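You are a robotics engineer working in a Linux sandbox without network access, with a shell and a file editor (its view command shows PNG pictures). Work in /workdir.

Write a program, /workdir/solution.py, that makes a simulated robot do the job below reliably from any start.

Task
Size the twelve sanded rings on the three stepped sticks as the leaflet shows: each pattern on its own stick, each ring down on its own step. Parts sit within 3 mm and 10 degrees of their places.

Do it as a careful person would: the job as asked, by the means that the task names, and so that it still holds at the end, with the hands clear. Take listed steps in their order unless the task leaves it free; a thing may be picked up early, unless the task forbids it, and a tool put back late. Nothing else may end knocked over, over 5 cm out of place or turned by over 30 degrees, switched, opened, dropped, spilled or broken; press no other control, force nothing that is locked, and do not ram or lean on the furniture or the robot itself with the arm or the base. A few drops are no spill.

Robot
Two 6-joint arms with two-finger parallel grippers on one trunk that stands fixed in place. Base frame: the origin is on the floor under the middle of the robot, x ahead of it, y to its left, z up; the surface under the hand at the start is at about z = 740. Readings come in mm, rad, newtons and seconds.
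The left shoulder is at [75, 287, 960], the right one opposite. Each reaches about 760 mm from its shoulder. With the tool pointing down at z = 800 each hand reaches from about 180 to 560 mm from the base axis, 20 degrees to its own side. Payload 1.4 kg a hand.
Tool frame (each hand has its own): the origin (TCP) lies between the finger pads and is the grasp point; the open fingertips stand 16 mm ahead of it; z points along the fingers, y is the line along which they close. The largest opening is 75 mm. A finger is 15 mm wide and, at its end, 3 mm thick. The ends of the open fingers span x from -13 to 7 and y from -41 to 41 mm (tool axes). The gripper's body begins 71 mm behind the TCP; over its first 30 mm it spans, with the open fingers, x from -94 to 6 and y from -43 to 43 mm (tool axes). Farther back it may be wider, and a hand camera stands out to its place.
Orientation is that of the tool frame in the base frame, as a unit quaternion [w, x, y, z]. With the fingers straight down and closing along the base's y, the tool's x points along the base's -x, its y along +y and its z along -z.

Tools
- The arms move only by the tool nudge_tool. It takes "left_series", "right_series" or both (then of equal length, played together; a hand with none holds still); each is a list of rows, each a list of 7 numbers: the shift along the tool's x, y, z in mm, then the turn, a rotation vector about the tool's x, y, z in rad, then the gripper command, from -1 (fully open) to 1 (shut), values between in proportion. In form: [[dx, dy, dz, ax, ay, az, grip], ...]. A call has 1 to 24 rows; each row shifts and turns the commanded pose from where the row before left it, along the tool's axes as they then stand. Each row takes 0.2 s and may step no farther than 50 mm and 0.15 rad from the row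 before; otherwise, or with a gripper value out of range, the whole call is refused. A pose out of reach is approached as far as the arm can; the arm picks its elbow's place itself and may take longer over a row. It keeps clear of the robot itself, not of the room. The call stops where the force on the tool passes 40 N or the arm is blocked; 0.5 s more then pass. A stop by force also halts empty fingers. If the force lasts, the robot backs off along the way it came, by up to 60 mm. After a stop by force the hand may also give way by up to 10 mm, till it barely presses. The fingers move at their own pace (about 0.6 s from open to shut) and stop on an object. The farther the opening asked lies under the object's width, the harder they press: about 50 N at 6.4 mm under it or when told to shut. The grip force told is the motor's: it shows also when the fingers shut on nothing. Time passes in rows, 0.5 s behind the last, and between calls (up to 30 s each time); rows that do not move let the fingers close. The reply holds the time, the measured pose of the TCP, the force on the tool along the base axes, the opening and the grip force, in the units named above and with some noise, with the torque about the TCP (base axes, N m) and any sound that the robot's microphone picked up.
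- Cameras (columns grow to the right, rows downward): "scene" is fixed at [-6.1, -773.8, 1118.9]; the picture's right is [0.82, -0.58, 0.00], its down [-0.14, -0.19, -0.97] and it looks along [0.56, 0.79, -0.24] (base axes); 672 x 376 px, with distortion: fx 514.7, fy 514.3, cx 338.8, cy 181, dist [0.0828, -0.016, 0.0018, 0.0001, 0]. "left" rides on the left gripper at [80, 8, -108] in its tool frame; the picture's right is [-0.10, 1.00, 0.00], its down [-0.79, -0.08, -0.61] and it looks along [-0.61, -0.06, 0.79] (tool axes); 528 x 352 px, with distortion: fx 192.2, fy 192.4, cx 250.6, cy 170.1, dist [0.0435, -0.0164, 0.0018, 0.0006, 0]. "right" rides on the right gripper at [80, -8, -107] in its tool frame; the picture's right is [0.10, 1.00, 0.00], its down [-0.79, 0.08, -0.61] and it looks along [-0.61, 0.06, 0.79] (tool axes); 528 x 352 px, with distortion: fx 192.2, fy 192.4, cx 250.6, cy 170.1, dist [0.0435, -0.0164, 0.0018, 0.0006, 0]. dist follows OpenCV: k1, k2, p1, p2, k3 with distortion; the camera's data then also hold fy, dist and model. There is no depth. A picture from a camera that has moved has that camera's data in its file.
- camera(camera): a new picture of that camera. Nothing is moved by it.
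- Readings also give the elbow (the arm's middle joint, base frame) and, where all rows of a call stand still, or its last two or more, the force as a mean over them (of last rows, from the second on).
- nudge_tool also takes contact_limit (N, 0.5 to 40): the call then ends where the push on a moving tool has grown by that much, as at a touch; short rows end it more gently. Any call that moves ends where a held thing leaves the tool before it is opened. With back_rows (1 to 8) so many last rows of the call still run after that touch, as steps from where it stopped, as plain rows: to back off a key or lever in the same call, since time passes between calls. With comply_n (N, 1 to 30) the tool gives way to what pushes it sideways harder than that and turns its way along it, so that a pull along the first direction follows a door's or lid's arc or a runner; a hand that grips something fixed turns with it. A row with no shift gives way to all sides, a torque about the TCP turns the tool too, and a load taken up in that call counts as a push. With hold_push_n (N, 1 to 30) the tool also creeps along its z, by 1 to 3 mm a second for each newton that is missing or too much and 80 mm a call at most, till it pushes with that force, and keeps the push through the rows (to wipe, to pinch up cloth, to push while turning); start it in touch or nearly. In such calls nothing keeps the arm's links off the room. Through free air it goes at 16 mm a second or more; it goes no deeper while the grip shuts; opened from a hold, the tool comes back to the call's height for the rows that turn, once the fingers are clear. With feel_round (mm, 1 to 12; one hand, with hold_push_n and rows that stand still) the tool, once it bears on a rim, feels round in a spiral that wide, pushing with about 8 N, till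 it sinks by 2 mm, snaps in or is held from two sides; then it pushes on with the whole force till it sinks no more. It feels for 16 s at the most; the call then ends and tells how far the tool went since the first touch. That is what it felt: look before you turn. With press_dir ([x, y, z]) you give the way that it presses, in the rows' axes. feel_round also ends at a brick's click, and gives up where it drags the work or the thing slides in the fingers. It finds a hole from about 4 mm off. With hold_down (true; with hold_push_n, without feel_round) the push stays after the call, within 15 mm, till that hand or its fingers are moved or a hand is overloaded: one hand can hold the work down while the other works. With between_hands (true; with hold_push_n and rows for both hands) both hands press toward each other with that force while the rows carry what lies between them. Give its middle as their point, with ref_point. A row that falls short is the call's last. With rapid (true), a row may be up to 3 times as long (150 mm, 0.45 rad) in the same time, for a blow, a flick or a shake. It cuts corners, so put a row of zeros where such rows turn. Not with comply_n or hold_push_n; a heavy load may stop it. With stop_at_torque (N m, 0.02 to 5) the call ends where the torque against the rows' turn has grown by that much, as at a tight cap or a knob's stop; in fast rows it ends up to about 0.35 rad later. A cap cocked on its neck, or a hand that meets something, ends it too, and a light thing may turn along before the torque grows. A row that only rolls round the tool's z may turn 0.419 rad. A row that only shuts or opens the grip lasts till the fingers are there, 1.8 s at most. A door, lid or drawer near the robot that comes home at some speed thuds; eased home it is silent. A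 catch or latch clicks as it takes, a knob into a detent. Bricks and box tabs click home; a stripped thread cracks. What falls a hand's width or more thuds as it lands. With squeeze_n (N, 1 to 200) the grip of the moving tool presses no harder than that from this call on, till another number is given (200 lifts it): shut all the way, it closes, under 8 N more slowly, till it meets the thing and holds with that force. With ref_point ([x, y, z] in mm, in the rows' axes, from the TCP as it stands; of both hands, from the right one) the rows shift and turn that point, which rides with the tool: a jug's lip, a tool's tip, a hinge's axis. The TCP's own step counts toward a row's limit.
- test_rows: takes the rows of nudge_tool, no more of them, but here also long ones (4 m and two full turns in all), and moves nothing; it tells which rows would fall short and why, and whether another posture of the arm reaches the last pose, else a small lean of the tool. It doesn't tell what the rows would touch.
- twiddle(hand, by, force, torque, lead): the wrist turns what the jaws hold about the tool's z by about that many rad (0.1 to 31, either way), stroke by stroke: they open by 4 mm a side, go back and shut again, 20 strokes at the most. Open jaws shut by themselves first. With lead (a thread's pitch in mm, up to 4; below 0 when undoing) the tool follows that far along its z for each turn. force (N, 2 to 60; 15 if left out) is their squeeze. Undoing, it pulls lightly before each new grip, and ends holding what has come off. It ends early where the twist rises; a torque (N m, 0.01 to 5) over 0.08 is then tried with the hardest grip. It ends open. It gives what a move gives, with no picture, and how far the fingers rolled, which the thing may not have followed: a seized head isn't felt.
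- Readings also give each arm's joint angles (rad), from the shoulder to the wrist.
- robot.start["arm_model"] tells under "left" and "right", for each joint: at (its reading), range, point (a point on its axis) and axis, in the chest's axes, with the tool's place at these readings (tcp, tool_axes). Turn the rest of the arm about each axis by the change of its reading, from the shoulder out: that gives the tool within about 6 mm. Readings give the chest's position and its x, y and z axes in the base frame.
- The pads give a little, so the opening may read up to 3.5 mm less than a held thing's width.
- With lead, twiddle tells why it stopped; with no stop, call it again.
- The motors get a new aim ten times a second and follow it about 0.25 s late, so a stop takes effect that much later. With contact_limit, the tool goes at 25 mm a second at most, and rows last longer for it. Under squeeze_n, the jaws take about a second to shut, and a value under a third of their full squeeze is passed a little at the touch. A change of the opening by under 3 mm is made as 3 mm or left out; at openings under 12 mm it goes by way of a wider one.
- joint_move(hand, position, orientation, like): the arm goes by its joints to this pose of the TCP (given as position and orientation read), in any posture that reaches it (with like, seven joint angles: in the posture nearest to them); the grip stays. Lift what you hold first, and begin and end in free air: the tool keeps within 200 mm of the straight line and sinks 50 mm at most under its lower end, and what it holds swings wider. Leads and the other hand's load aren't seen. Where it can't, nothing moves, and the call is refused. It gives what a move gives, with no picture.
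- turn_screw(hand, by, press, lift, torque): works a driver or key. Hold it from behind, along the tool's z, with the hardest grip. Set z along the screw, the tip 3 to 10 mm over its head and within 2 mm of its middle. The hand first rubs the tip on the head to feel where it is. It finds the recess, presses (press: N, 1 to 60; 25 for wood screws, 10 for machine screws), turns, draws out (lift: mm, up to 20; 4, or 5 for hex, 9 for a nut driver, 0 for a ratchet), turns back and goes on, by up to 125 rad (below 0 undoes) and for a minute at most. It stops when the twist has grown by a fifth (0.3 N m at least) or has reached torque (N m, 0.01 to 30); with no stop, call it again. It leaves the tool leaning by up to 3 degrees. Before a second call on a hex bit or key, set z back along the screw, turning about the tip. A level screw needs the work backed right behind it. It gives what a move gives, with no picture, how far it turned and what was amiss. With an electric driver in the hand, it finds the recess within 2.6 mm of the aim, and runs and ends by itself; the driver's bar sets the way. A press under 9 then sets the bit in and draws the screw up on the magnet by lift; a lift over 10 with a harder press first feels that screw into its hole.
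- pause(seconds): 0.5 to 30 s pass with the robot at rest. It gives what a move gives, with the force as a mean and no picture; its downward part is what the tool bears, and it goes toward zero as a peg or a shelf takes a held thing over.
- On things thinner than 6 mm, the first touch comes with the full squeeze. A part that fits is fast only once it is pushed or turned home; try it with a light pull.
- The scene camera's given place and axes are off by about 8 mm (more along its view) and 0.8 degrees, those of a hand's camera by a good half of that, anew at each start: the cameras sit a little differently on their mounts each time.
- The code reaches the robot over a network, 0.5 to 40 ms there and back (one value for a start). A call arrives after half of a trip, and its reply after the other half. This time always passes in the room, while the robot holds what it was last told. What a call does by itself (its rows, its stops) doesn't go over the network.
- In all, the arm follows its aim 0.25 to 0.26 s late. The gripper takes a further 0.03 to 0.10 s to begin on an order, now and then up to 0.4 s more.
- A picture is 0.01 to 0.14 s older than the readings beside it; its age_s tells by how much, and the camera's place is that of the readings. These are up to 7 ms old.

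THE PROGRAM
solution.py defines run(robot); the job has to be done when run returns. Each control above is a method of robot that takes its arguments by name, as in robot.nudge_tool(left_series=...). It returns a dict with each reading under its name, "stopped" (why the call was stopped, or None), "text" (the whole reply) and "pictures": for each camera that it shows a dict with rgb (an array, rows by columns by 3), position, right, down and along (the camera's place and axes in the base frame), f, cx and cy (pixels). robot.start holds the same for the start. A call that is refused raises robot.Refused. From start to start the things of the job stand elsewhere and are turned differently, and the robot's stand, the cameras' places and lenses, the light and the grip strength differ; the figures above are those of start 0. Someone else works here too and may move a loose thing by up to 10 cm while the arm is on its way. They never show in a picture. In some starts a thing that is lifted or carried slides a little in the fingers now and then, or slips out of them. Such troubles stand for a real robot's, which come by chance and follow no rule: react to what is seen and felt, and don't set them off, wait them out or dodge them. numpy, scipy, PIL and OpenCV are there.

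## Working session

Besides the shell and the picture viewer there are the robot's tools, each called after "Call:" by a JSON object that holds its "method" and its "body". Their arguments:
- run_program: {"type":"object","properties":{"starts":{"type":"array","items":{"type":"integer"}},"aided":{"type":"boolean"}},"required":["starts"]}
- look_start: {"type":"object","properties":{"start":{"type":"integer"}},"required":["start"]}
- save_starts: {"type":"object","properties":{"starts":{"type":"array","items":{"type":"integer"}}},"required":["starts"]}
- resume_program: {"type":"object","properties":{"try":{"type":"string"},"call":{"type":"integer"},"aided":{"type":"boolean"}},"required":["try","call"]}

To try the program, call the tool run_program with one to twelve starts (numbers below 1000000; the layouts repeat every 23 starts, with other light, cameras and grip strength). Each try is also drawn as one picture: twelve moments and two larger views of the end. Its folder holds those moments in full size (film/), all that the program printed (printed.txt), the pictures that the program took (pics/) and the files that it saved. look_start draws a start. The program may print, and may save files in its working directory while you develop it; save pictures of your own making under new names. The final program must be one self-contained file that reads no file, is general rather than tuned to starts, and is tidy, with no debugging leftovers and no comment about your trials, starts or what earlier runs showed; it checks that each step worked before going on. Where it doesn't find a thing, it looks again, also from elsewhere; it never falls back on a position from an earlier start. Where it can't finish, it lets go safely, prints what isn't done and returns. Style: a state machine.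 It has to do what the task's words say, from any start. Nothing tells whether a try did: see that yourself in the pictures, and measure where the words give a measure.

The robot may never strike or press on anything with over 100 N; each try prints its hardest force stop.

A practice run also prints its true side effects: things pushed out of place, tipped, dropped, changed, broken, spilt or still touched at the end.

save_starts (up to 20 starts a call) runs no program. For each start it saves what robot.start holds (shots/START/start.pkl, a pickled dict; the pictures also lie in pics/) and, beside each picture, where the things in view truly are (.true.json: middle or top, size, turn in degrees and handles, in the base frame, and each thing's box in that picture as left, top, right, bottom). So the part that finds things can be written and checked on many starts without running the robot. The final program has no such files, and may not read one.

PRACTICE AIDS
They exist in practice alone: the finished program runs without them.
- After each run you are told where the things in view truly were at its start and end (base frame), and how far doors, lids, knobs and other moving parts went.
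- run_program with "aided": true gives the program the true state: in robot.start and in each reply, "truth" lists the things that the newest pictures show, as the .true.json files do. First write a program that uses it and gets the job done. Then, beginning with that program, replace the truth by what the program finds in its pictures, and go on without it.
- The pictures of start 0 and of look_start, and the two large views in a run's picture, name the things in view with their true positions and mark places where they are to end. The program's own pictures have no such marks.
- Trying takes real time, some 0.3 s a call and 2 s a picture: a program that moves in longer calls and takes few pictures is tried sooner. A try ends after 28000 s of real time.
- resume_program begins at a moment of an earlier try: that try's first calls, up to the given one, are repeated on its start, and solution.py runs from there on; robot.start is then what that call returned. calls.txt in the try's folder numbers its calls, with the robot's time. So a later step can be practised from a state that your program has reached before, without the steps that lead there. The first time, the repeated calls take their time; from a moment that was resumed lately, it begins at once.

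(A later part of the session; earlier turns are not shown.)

View /workdir/v/a.png

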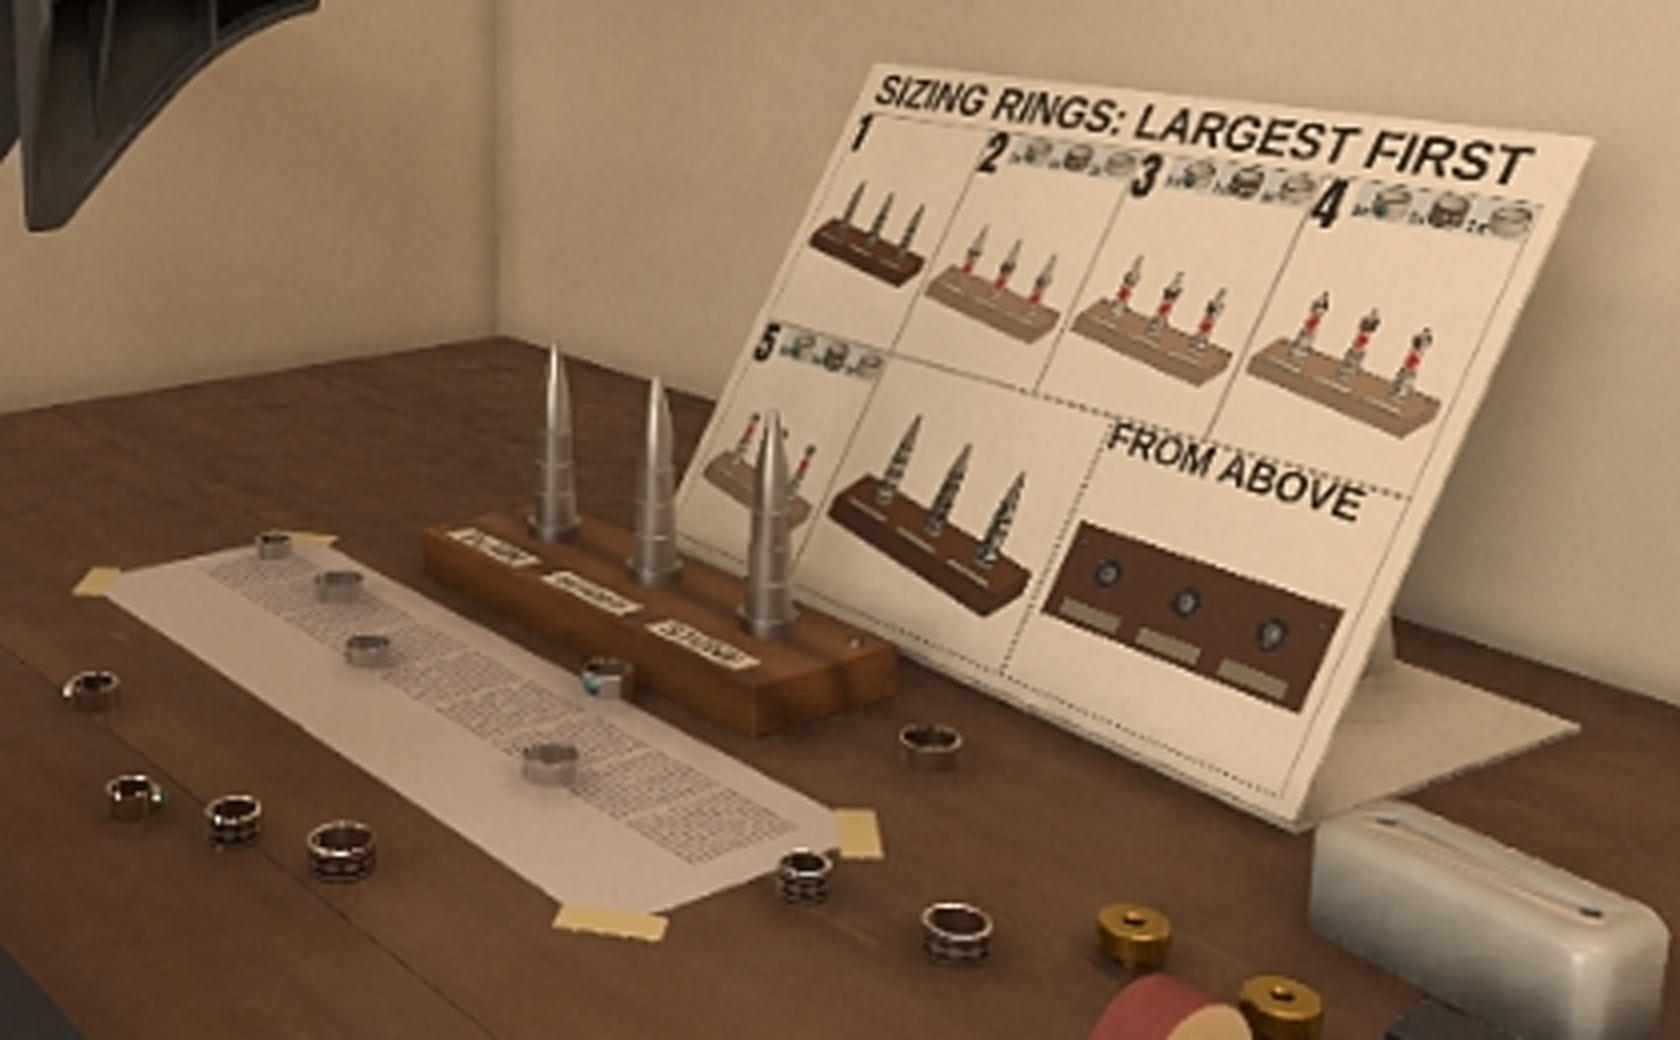

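View /workdir/v/g0.png

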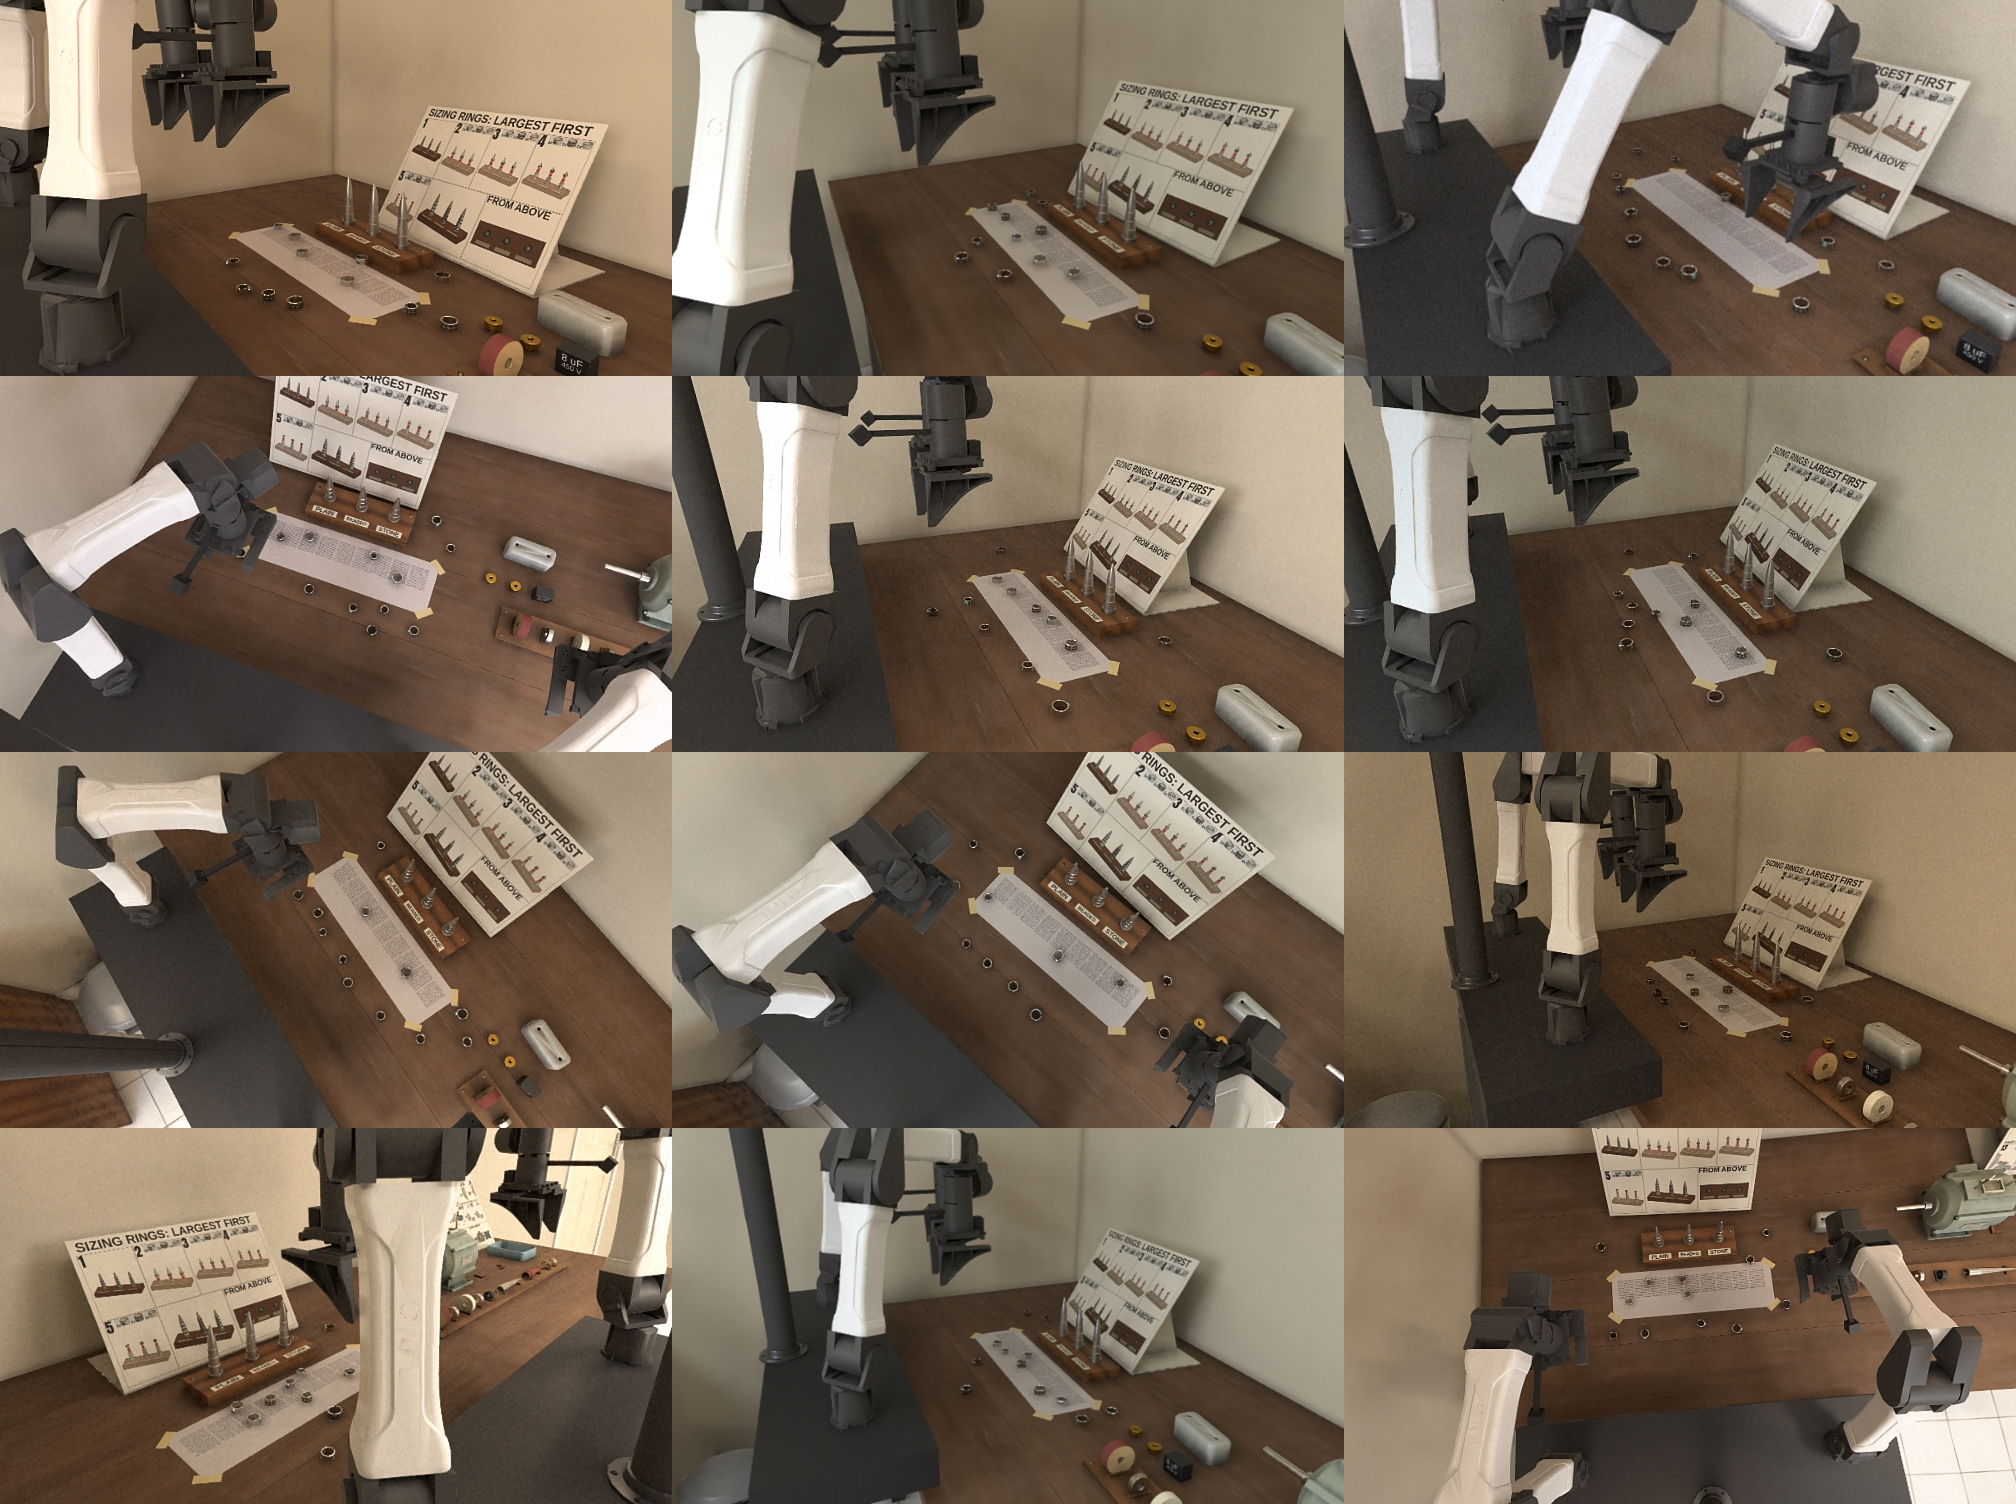

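View /workdir/v/g1.png

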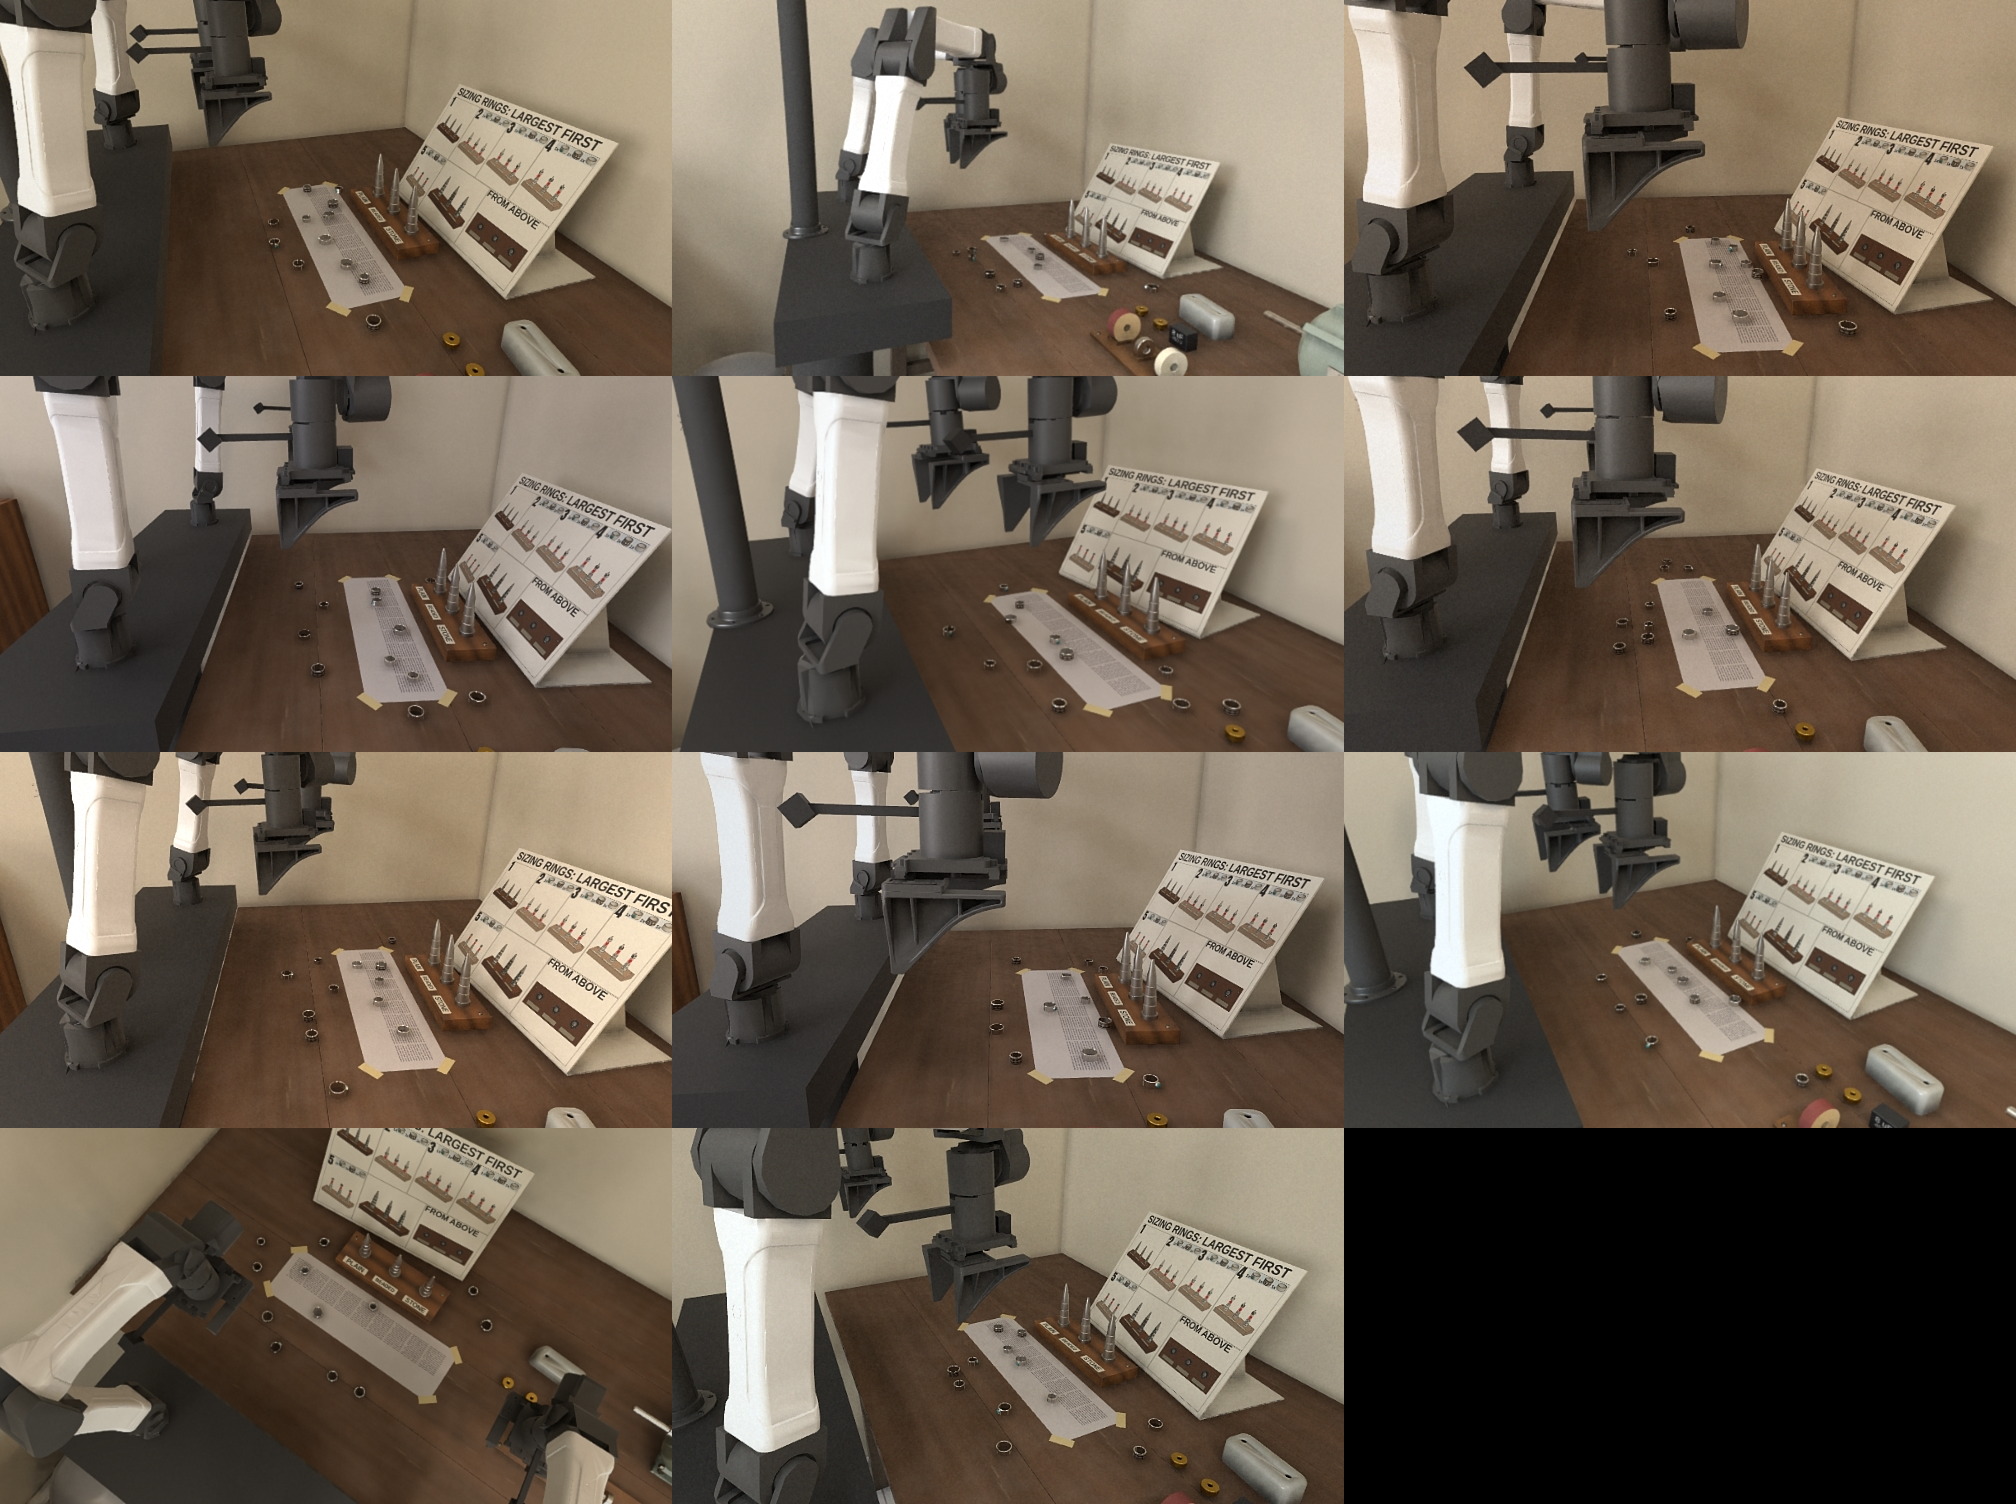

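```bash
cd /workdir; python3 -c "
import json,pickle,glob
for i in range(23):
    T={}
    for c in ['scene','left','right']:
        for t in json.load(open(f'shots/{i}/pics/000_{c}.true.json'))['things']: T[t['name']]=t
    s=pickle.load(open(f'shots/{i}/start.pkl','rb'))
    print(i,len(T),s['left_position'],s['right_position'],s['chest position'],s['arm_model']['left']['point'][0],s['arm_model']['right']['point'][0],s['chest axes'][0])
    print('   ',[(n[:6]+n.split()[1][0],)+tuple(int(x) for x in t['centre'])+(t['tilt'],) for n,t in T.items()])
    print('   ',[(c,p['rgb'].shape,p['f'],p['cx'],p['cy']) for c,p in s['pictures'].items()])
"
```

```text
0 12 [254.2, 98.6, 1016.5] [254.8, -102.9, 1016.0] [-0.1, 0.1, 959.8] [60.0, 300.0, -40.9] [60.0, -300.0, -40.9] [1.0, 0.0004, 0.0]
    [('largesp', 517, 121, 745, 0), ('large p', 479, -122, 745, 0), ('mediump', 482, 33, 745, 0), ('small p', 521, 199, 745, 0), ('largesb', 365, -143, 746, 0), ('large b', 511, -321, 746, 0), ('mediumb', 343, -96, 746, 0), ('small b', 496, -259, 746, 0), ('largest', 623, -203, 745, 0), ('large t', 553, -63, 746, 2), ('mediumt', 352, 63, 745, 0), ('small t', 322, -52, 745, 0)]
    [('scene', (376, 672, 3), 514.7, 338.8, 181.0), ('right', (352, 528, 3), 192.2, 250.6, 170.1), ('left', (352, 528, 3), 192.2, 250.6, 170.1)]
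1 12 [307.5, 255.2, 1016.0] [270.4, -40.2, 1017.4] [-0.1, 0.1, 960.0] [60.0, 300.0, -40.9] [60.0, -300.0, -40.9] [1.0, 0.0, 0.0]
    [('largesp', 381, 115, 745, 0), ('large p', 538, -24, 745, 0), ('mediump', 635, 271, 745, 0), ('small p', 505, 140, 745, 0), ('largesb', 559, -182, 746, 0), ('large b', 565, 146, 747, 0), ('mediumb', 521, 302, 747, 0), ('small b', 527, 240, 747, 0), ('largest', 505, 42, 746, 0), ('large t', 425, 21, 745, 0), ('mediumt', 428, 156, 745, 0), ('small t', 638, 339, 745, 0)]
    [('scene', (376, 672, 3), 477.2, 338.8, 181.0), ('right', (352, 528, 3), 192.2, 250.6, 170.1), ('left', (352, 528, 3), 192.2, 250.6, 170.1)]
2 15 [317.1, 239.0, 1015.8] [399.7, -304.1, 883.5] [-0.1, -0.2, 960.0] [60.0, 300.0, -40.9] [60.0, -300.0, -40.9] [1.0, 0.0, 0.0]
    [('largesp', 517, 306, 745, 0), ('large p', 323, -145, 745, 0), ('mediump', 627, -344, 745, 0), ('small p', 406, 197, 745, 0), ('largesb', 314, -59, 746, 0), ('large b', 438, -344, 746, 0), ('mediumb', 384, 131, 746, 0), ('small b', 552, -14, 747, 0), ('largest', 345, -191, 745, 0), ('large t', 358, 33, 745, 0), ('mediumt', 599, -244, 745, 0), ('small t', 568, 209, 745, 0), ('emery d', 462, -495, 774, 90), ('brass t', 557, -468, 748, 0), ('steel f', 462, -555, 765, 90)]
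    [('scene', (376, 672, 3), 514.7, 338.8, 181.0), ('right', (352, 528, 3), 192.2, 250.6, 170.1), ('left', (352, 528, 3), 192.2, 250.6, 170.1)]
3 16 [303.4, 145.6, 1016.7] [255.2, -469.1, 1014.5] [-0.0, -0.0, 960.1] [60.0, 300.0, -40.9] [60.0, -300.0, -40.9] [1.0, 0.0004, 0.0]
    [('largesp', 515, 89, 745, 0), ('large p', 384, 40, 745, 0), ('mediump', 604, -251, 745, 0), ('small p', 397, -146, 745, 0), ('largesb', 413, 233, 746, 0), ('large b', 340, -133, 746, 0), ('mediumb', 488, 158, 747, 0), ('small b', 519, -78, 747, 0), ('largest', 482, -150, 746, 0), ('large t', 664, -199, 745, 0), ('mediumt', 372, -223, 745, 0), ('small t', 375, -74, 745, 0), ('emery d', 462, -445, 774, 90), ('steel f', 462, -505, 765, 90), ('hard ff', 462, -570, 772, 90), ('black c', 557, -480, 756, 0)]
    [('scene', (376, 672, 3), 451.7, 338.8, 181.0), ('right', (352, 528, 3), 192.2, 250.6, 170.1), ('left', (352, 528, 3), 192.2, 250.6, 170.1)]
4 12 [296.4, 153.6, 1016.9] [263.1, -81.6, 1016.3] [0.0, -0.1, 960.1] [60.0, 300.0, -40.9] [60.0, -300.0, -40.9] [1.0, 0.0004, 0.0]
    [('largesp', 475, 176, 745, 0), ('large p', 680, -205, 745, 0), ('mediump', 374, -37, 745, 0), ('small p', 405, -186, 745, 0), ('largesb', 551, 363, 746, 0), ('large b', 507, -155, 747, 0), ('mediumb', 290, 66, 746, 0), ('small b', 504, -1, 747, 0), ('largest', 412, -300, 745, 0), ('large t', 485, 99, 746, 0), ('mediumt', 516, -56, 746, 0), ('small t', 374, 88, 745, 0)]
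    [('scene', (376, 672, 3), 446.2, 338.8, 181.0), ('right', (352, 528, 3), 192.2, 250.6, 170.1), ('left', (352, 528, 3), 192.2, 250.6, 170.1)]
5 12 [257.9, 96.9, 1015.7] [263.3, -80.6, 1015.9] [0.1, -0.2, 960.0] [60.0, 300.0, -40.9] [60.0, -300.0, -40.9] [1.0, 0.0004, 0.0]
    [('largesp', 453, 322, 745, 0), ('large p', 354, -25, 745, 0), ('mediump', 380, 40, 745, 0), ('small p', 418, -6, 745, 0), ('largesb', 664, -254, 746, 0), ('large b', 463, -57, 747, 0), ('mediumb', 516, -189, 747, 0), ('small b', 507, 0, 747, 0), ('largest', 422, -276, 745, 0), ('large t', 330, -87, 745, 0), ('mediumt', 599, 229, 745, 0), ('small t', 367, 100, 745, 0)]
    [('scene', (376, 672, 3), 465.6, 338.8, 181.0), ('right', (352, 528, 3), 192.2, 250.6, 170.1), ('left', (352, 528, 3), 192.2, 250.6, 170.1)]
6 16 [291.2, 163.6, 1016.0] [278.8, -444.1, 1013.3] [-0.0, -0.1, 960.0] [60.0, 300.0, -40.9] [60.0, -300.0, -40.9] [1.0, 0.0, 0.0]
    [('largesp', 371, 196, 745, 0), ('large p', 351, -65, 745, 0), ('mediump', 506, -333, 745, 0), ('small p', 369, 77, 745, 0), ('largesb', 485, -123, 747, 0), ('large b', 489, 62, 747, 0), ('mediumb', 371, -174, 746, 0), ('small b', 372, -10, 746, 0), ('largest', 534, -275, 745, 0), ('large t', 388, 125, 745, 0), ('mediumt', 420, -268, 745, 0), ('small t', 629, 193, 745, 0), ('emery d', 462, -445, 774, 90), ('steel f', 462, -505, 765, 90), ('hard ff', 462, -570, 772, 90), ('black c', 557, -480, 756, 0)]
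    [('scene', (376, 672, 3), 441.8, 338.8, 181.0), ('right', (352, 528, 3), 192.2, 250.6, 170.1), ('left', (352, 528, 3), 192.2, 250.6, 170.1)]
7 15 [288.0, 272.7, 1015.3] [399.0, -301.6, 884.5] [-0.0, 0.2, 960.1] [60.0, 300.0, -40.9] [60.0, -300.0, -40.9] [1.0, 0.0, 0.0]
    [('largesp', 431, 331, 745, 0), ('large p', 341, 59, 745, 0), ('mediump', 513, -123, 745, 0), ('small p', 343, 211, 745, 0), ('largesb', 326, -24, 746, 0), ('large b', 489, -266, 746, 0), ('mediumb', 341, 141, 746, 0), ('small b', 542, 370, 746, 0), ('largest', 465, 27, 746, 0), ('large t', 601, 266, 745, 0), ('mediumt', 589, -199, 745, 0), ('small t', 463, 252, 746, 0), ('emery d', 462, -395, 774, 90), ('steel f', 462, -455, 765, 90), ('brass t', 557, -368, 748, 0)]
    [('scene', (376, 672, 3), 441.6, 338.8, 181.0), ('right', (352, 528, 3), 192.2, 250.6, 170.1), ('left', (352, 528, 3), 192.2, 250.6, 170.1)]
8 12 [296.0, 158.6, 1015.6] [250.7, -107.0, 1016.3] [0.1, -0.1, 960.0] [60.0, 300.0, -40.9] [60.0, -300.0, -40.9] [1.0, 0.0, 0.0]
    [('largesp', 456, -132, 745, 0), ('large p', 336, -164, 745, 0), ('mediump', 351, -38, 745, 0), ('small p', 370, 92, 745, 0), ('largesb', 519, -48, 747, 0), ('large b', 501, -300, 746, 0), ('mediumb', 438, -25, 747, 0), ('small b', 355, 13, 746, 0), ('largest', 656, -181, 745, 0), ('large t', 584, 140, 745, 0), ('mediumt', 473, 68, 746, 0), ('small t', 574, 241, 745, 0)]
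    [('scene', (376, 672, 3), 514.7, 338.8, 181.0), ('right', (352, 528, 3), 192.2, 250.6, 170.1), ('left', (352, 528, 3), 192.2, 250.6, 170.1)]
9 16 [254.9, 95.8, 1016.7] [270.3, -447.6, 1012.3] [0.0, -0.1, 960.1] [60.0, 300.0, -40.9] [60.0, -300.0, -40.9] [1.0, 0.0, 0.0]
    [('largesp', 469, -85, 745, 0), ('large p', 443, -170, 745, 0), ('mediump', 331, 114, 745, 0), ('small p', 541, -18, 745, 0), ('largesb', 395, 33, 746, 0), ('large b', 509, -285, 746, 0), ('mediumb', 507, 87, 747, 0), ('small b', 466, 35, 747, 0), ('largest', 650, -209, 745, 0), ('large t', 531, 142, 746, 0), ('mediumt', 481, 141, 746, 0), ('small t', 524, 27, 746, 0), ('emery d', 462, -395, 774, 90), ('steel f', 462, -455, 765, 90), ('hard ff', 462, -520, 772, 90), ('black c', 557, -430, 756, 0)]
    [('scene', (376, 672, 3), 460.2, 338.8, 181.0), ('right', (352, 528, 3), 192.2, 250.6, 170.1), ('left', (352, 528, 3), 192.2, 250.6, 170.1)]
10 12 [318.4, 235.4, 1015.8] [262.6, -71.9, 1016.4] [-0.3, 0.1, 959.8] [60.0, 300.0, -40.9] [60.0, -300.0, -40.9] [1.0, 0.0004, 0.0]
    [('largesp', 372, 41, 745, 0), ('large p', 556, -279, 745, 0), ('mediump', 481, -202, 745, 0), ('small p', 458, 74, 745, 0), ('largesb', 456, -147, 747, 0), ('large b', 306, -87, 746, 0), ('mediumb', 469, -10, 747, 0), ('small b', 623, 313, 746, 0), ('largest', 484, -284, 745, 0), ('large t', 659, 250, 745, 0), ('mediumt', 455, 128, 746, 0), ('small t', 504, 31, 746, 0)]
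    [('scene', (376, 672, 3), 514.7, 338.8, 181.0), ('right', (352, 528, 3), 192.2, 250.6, 170.1), ('left', (352, 528, 3), 192.2, 250.6, 170.1)]
11 15 [283.4, 277.0, 1015.5] [398.1, -304.1, 884.5] [-0.1, 0.1, 960.0] [60.0, 300.0, -40.9] [60.0, -300.0, -40.9] [1.0, 0.0, 0.0]
    [('largesp', 635, 245, 745, 0), ('large p', 559, -184, 745, 1), ('mediump', 472, 7, 745, 0), ('small p', 466, 172, 745, 0), ('largesb', 417, -268, 746, 0), ('large b', 518, 19, 747, 0), ('mediumb', 372, 222, 746, 0), ('small b', 636, -240, 746, 0), ('largest', 362, -123, 745, 0), ('large t', 369, 135, 745, 0), ('mediumt', 385, -25, 745, 0), ('small t', 517, 114, 746, 0), ('emery d', 462, -445, 774, 90), ('brass t', 557, -418, 748, 0), ('steel f', 462, -505, 765, 90)]
    [('scene', (376, 672, 3), 364.6, 338.8, 181.0), ('right', (352, 528, 3), 192.2, 250.6, 170.1), ('left', (352, 528, 3), 192.2, 250.6, 170.1)]
12 12 [258.0, 94.5, 1015.7] [257.1, -100.9, 1016.4] [-0.0, 0.1, 960.0] [60.0, 300.0, -40.9] [60.0, -300.0, -40.9] [1.0, 0.0, 0.0]
    [('largesp', 473, -182, 745, 0), ('large p', 369, 9, 745, 0), ('mediump', 386, -155, 745, 0), ('small p', 442, 4, 745, 0), ('largesb', 519, 50, 747, 0), ('large b', 463, -338, 746, 0), ('mediumb', 480, 147, 747, 0), ('small b', 488, -234, 747, 0), ('largest', 457, -90, 746, 0), ('large t', 493, 1, 746, 0), ('mediumt', 356, -74, 745, 0), ('small t', 555, 117, 746, 2)]
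    [('scene', (376, 672, 3), 432.9, 338.8, 181.0), ('right', (352, 528, 3), 192.2, 250.6, 170.1), ('left', (352, 528, 3), 192.2, 250.6, 170.1)]
13 12 [303.7, 138.5, 1015.9] [265.0, -65.2, 1016.8] [0.0, 0.0, 960.1] [60.0, 300.0, -40.9] [60.0, -300.0, -40.9] [1.0, 0.0, 0.0]
    [('largesp', 463, 169, 745, 0), ('large p', 501, 55, 745, 0), ('mediump', 467, -64, 745, 0), ('small p', 305, 93, 745, 0), ('largesb', 340, -79, 746, 0), ('large b', 500, -1, 747, 0), ('mediumb', 382, -149, 746, 0), ('small b', 595, 161, 746, 0), ('largest', 652, -259, 745, 0), ('large t', 350, 99, 745, 0), ('mediumt', 338, -162, 745, 0), ('small t', 334, 42, 745, 0)]
    [('scene', (376, 672, 3), 514.7, 338.8, 181.0), ('right', (352, 528, 3), 192.2, 250.6, 170.1), ('left', (352, 528, 3), 192.2, 250.6, 170.1)]
14 16 [302.2, 257.8, 1016.0] [293.7, -411.6, 1013.6] [0.0, 0.2, 960.0] [60.0, 300.0, -40.9] [60.0, -300.0, -40.9] [1.0, 0.0, 0.0]
    [('largesp', 356, 79, 745, 0), ('large p', 465, -81, 745, 0), ('mediump', 539, 55, 745, 0), ('small p', 314, 136, 745, 0), ('largesb', 640, -200, 746, 0), ('large b', 551, 3, 747, 0), ('mediumb', 449, 268, 746, 0), ('small b', 378, -138, 746, 0), ('largest', 489, -151, 746, 0), ('large t', 480, 58, 746, 0), ('mediumt', 497, 185, 746, 0), ('small t', 528, 139, 746, 0), ('emery d', 462, -445, 774, 90), ('hard ff', 462, -570, 772, 90), ('brass t', 557, -418, 748, 0), ('black c', 557, -480, 756, 0)]
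    [('scene', (376, 672, 3), 514.7, 338.8, 181.0), ('right', (352, 528, 3), 192.2, 250.6, 170.1), ('left', (352, 528, 3), 192.2, 250.6, 170.1)]
15 15 [293.5, 411.4, 1013.3] [304.9, -249.5, 1016.1] [0.2, 0.1, 960.0] [60.0, 300.0, -40.9] [60.0, -300.0, -40.9] [1.0, 0.0004, 0.0]
    [('largesp', 321, -96, 745, 0), ('large p', 487, -321, 745, 0), ('mediump', 364, 21, 745, 0), ('small p', 503, -238, 745, 0), ('largesb', 631, 119, 746, 0), ('large b', 345, -212, 746, 0), ('mediumb', 489, 78, 747, 0), ('small b', 307, 123, 746, 0), ('largest', 510, -92, 746, 0), ('large t', 590, -296, 745, 0), ('mediumt', 483, 27, 746, 0), ('small t', 472, -191, 746, 0), ('emery d', 462, -495, 774, 90), ('brass t', 557, -468, 748, 0), ('steel f', 462, -555, 765, 90)]
    [('scene', (376, 672, 3), 429.3, 338.8, 181.0), ('right', (352, 528, 3), 192.2, 250.6, 170.1), ('left', (352, 528, 3), 192.2, 250.6, 170.1)]
16 15 [268.3, 40.3, 1016.1] [321.9, -228.0, 1016.4] [-0.0, -0.2, 960.0] [60.0, 300.0, -40.9] [60.0, -300.0, -40.9] [1.0, 0.0, 0.0]
    [('largesp', 420, 40, 745, 0), ('large p', 540, -328, 745, 0), ('mediump', 581, -243, 745, 0), ('small p', 318, -112, 745, 0), ('largesb', 455, -132, 747, 0), ('large b', 603, -359, 746, 0), ('mediumb', 370, -263, 746, 0), ('small b', 465, 95, 747, 0), ('largest', 387, -146, 745, 0), ('large t', 289, 33, 745, 0), ('mediumt', 463, -76, 746, 0), ('small t', 472, 199, 745, 0), ('emery d', 462, -495, 774, 90), ('brass t', 557, -468, 748, 0), ('steel f', 462, -555, 765, 90)]
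    [('scene', (376, 672, 3), 514.7, 338.8, 181.0), ('right', (352, 528, 3), 192.2, 250.6, 170.1), ('left', (352, 528, 3), 192.2, 250.6, 170.1)]
17 16 [280.4, 182.9, 1015.8] [284.0, -433.2, 1013.1] [-0.1, 0.1, 960.1] [60.0, 300.0, -40.9] [60.0, -300.0, -40.9] [1.0, 0.0004, 0.0]
    [('largesp', 460, 288, 745, 0), ('large p', 328, -56, 745, 0), ('mediump', 506, -28, 745, 0), ('small p', 389, 17, 745, 0), ('largesb', 536, -117, 747, 0), ('large b', 372, -128, 746, 0), ('mediumb', 320, -155, 746, 0), ('small b', 544, -352, 746, 0), ('largest', 452, -120, 746, 0), ('large t', 445, 237, 745, 0), ('mediumt', 508, 228, 745, 0), ('small t', 378, -75, 745, 0), ('emery d', 462, -495, 774, 90), ('steel f', 462, -555, 765, 90), ('hard ff', 462, -620, 772, 90), ('brass t', 557, -410, 748, 0)]
    [('scene', (376, 672, 3), 465.2, 338.8, 181.0), ('right', (352, 528, 3), 192.2, 250.6, 170.1), ('left', (352, 528, 3), 192.2, 250.6, 170.1)]
18 12 [301.7, 149.3, 1016.5] [261.9, -73.6, 1016.7] [0.1, 0.0, 959.8] [60.0, 300.0, -40.9] [60.0, -300.0, -40.9] [1.0, 0.0004, 0.0]
    [('largesp', 459, 127, 745, 0), ('large p', 500, -142, 745, 0), ('mediump', 392, 21, 745, 0), ('small p', 370, 158, 745, 0), ('largesb', 513, 113, 747, 0), ('large b', 334, -78, 746, 0), ('mediumb', 335, -141, 746, 0), ('small b', 571, 255, 746, 0), ('largest', 367, -278, 745, 0), ('large t', 296, 95, 745, 0), ('mediumt', 475, -38, 746, 0), ('small t', 494, 44, 746, 0)]
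    [('scene', (376, 672, 3), 455.5, 338.8, 181.0), ('right', (352, 528, 3), 192.2, 250.6, 170.1), ('left', (352, 528, 3), 192.2, 250.6, 170.1)]
19 16 [286.1, 172.3, 1016.2] [275.7, -445.4, 1013.2] [-0.0, -0.0, 959.9] [60.0, 300.0, -40.9] [60.0, -300.0, -40.9] [1.0, 0.0, 0.0]
    [('largesp', 359, -86, 745, 0), ('large p', 516, 163, 745, 0), ('mediump', 607, 203, 745, 0), ('small p', 537, 30, 745, 0), ('largesb', 361, 14, 746, 0), ('large b', 553, -76, 747, 2), ('mediumb', 409, 274, 746, 0), ('small b', 389, -191, 746, 0), ('largest', 505, -183, 746, 0), ('large t', 463, -1, 746, 0), ('mediumt', 580, -264, 745, 0), ('small t', 585, 256, 745, 0), ('emery d', 462, -445, 774, 90), ('steel f', 462, -505, 765, 90), ('hard ff', 462, -570, 772, 90), ('black c', 557, -480, 756, 0)]
    [('scene', (376, 672, 3), 514.7, 338.8, 181.0), ('right', (352, 528, 3), 192.2, 250.6, 170.1), ('left', (352, 528, 3), 192.2, 250.6, 170.1)]
20 14 [262.4, 83.2, 1016.6] [301.2, -155.5, 1020.6] [-0.2, -0.0, 960.1] [60.0, 300.0, -40.9] [60.0, -300.0, -40.9] [1.0, 0.0004, 0.0]
    [('largesp', 494, -51, 745, 0), ('large p', 340, 42, 745, 0), ('mediump', 496, 4, 745, 0), ('small p', 334, -87, 745, 0), ('largesb', 497, 215, 746, 0), ('large b', 383, -77, 746, 0), ('mediumb', 481, -128, 747, 0), ('small b', 516, -406, 746, 0), ('largest', 550, -169, 746, 0), ('large t', 456, 69, 746, 0), ('mediumt', 344, -212, 745, 0), ('small t', 604, 114, 745, 0), ('emery d', 462, -495, 774, 90), ('brass t', 557, -410, 748, 0)]
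    [('scene', (376, 672, 3), 457.5, 338.8, 181.0), ('right', (352, 528, 3), 192.2, 250.6, 170.1), ('left', (352, 528, 3), 192.2, 250.6, 170.1)]
21 15 [262.5, 298.4, 1014.9] [398.8, -298.1, 884.8] [0.1, -0.0, 959.8] [60.0, 300.0, -40.9] [60.0, -300.0, -40.9] [1.0, 0.0, 0.0]
    [('largesp', 367, 274, 745, 0), ('large p', 341, 68, 745, 0), ('mediump', 701, -88, 745, 0), ('small p', 508, 402, 745, 0), ('largesb', 442, 183, 747, 0), ('large b', 347, -3, 746, 0), ('mediumb', 450, 368, 746, 0), ('small b', 530, 85, 747, 0), ('largest', 647, -155, 745, 0), ('large t', 321, 213, 745, 0), ('mediumt', 598, 274, 745, 0), ('small t', 508, 272, 746, 0), ('emery d', 462, -345, 774, 90), ('steel f', 462, -405, 765, 90), ('brass t', 557, -260, 748, 0)]
    [('scene', (376, 672, 3), 463.2, 338.8, 181.0), ('right', (352, 528, 3), 192.2, 250.6, 170.1), ('left', (352, 528, 3), 192.2, 250.6, 170.1)]
22 14 [270.3, 454.4, 1014.3] [301.1, -142.5, 1016.8] [-0.0, 0.0, 960.0] [60.0, 300.0, -40.9] [60.0, -300.0, -40.9] [1.0, 0.0004, 0.0]
    [('largesp', 376, -163, 745, 0), ('large p', 638, -226, 745, 0), ('mediump', 520, 112, 745, 0), ('small p', 516, -84, 745, 0), ('largesb', 380, 81, 746, 0), ('large b', 542, 209, 747, 0), ('mediumb', 583, 163, 747, 0), ('small b', 567, -268, 746, 0), ('largest', 522, 54, 746, 0), ('large t', 419, -75, 745, 0), ('mediumt', 372, 32, 745, 0), ('small t', 431, 99, 745, 0), ('emery d', 512, -395, 774, 90), ('brass t', 607, -310, 748, 0)]
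    [('scene', (376, 672, 3), 459.3, 338.8, 181.0), ('right', (352, 528, 3), 192.2, 250.6, 170.1), ('left', (352, 528, 3), 192.2, 250.6, 170.1)]
```

Call:
{"method": "look_start", "body": {"start": 3}}

```text
clock: 0.0
left_position: [303.4, 145.6, 1016.7]
left_orientation: [0.008, 0.001, 1.0, 0.002]
left_ft_force: [-1.7, 0.6, 0.6]
left_moment: [-0.01, 0.01, 0.0]
left_opening: 75.0
left_grip_force: 0.0
left_joint angles: [0.499, 0.206, 0.0, 1.449, 1.475, 1.581, 0.497]
left_elbow: [125.1, 265.2, 1217.9]
right_position: [255.2, -469.1, 1014.5]
right_orientation: [0.0, 0.003, 1.0, -0.007]
right_ft_force: [0.3, 0.0, 0.4]
right_moment: [-0.01, 0.0, 0.02]
right_opening: 75.0
right_grip_force: 0.0
right_joint angles: [-0.611, 0.08, 0.0, 1.606, 1.449, 1.581, -0.602]
right_elbow: [93.9, -322.9, 1223.0]
chest position: [-0.0, -0.0, 960.1]
chest axes: [[1.0, 0.0004, 0.0], [-0.0004, 1.0, 0.0], [0.0, 0.0, 1.0]]
pictures: runs/003_start3/pics/000_scene.png, runs/003_start3/pics/000_right.png, runs/003_start3/pics/000_left.png
```

```bash
cd /workdir; python3 -c "
import cv2, numpy as np
ims=[cv2.imread(f'shots/{i}/pics/000_{c}.png') for i in [2,3,7,11,16,21] for c in ['left','right']]
g=np.vstack([np.hstack(ims[r*4:r*4+4]) for r in range(3)])
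cv2.imwrite('v/a.png',g)
"
```

```text
(no output)
```

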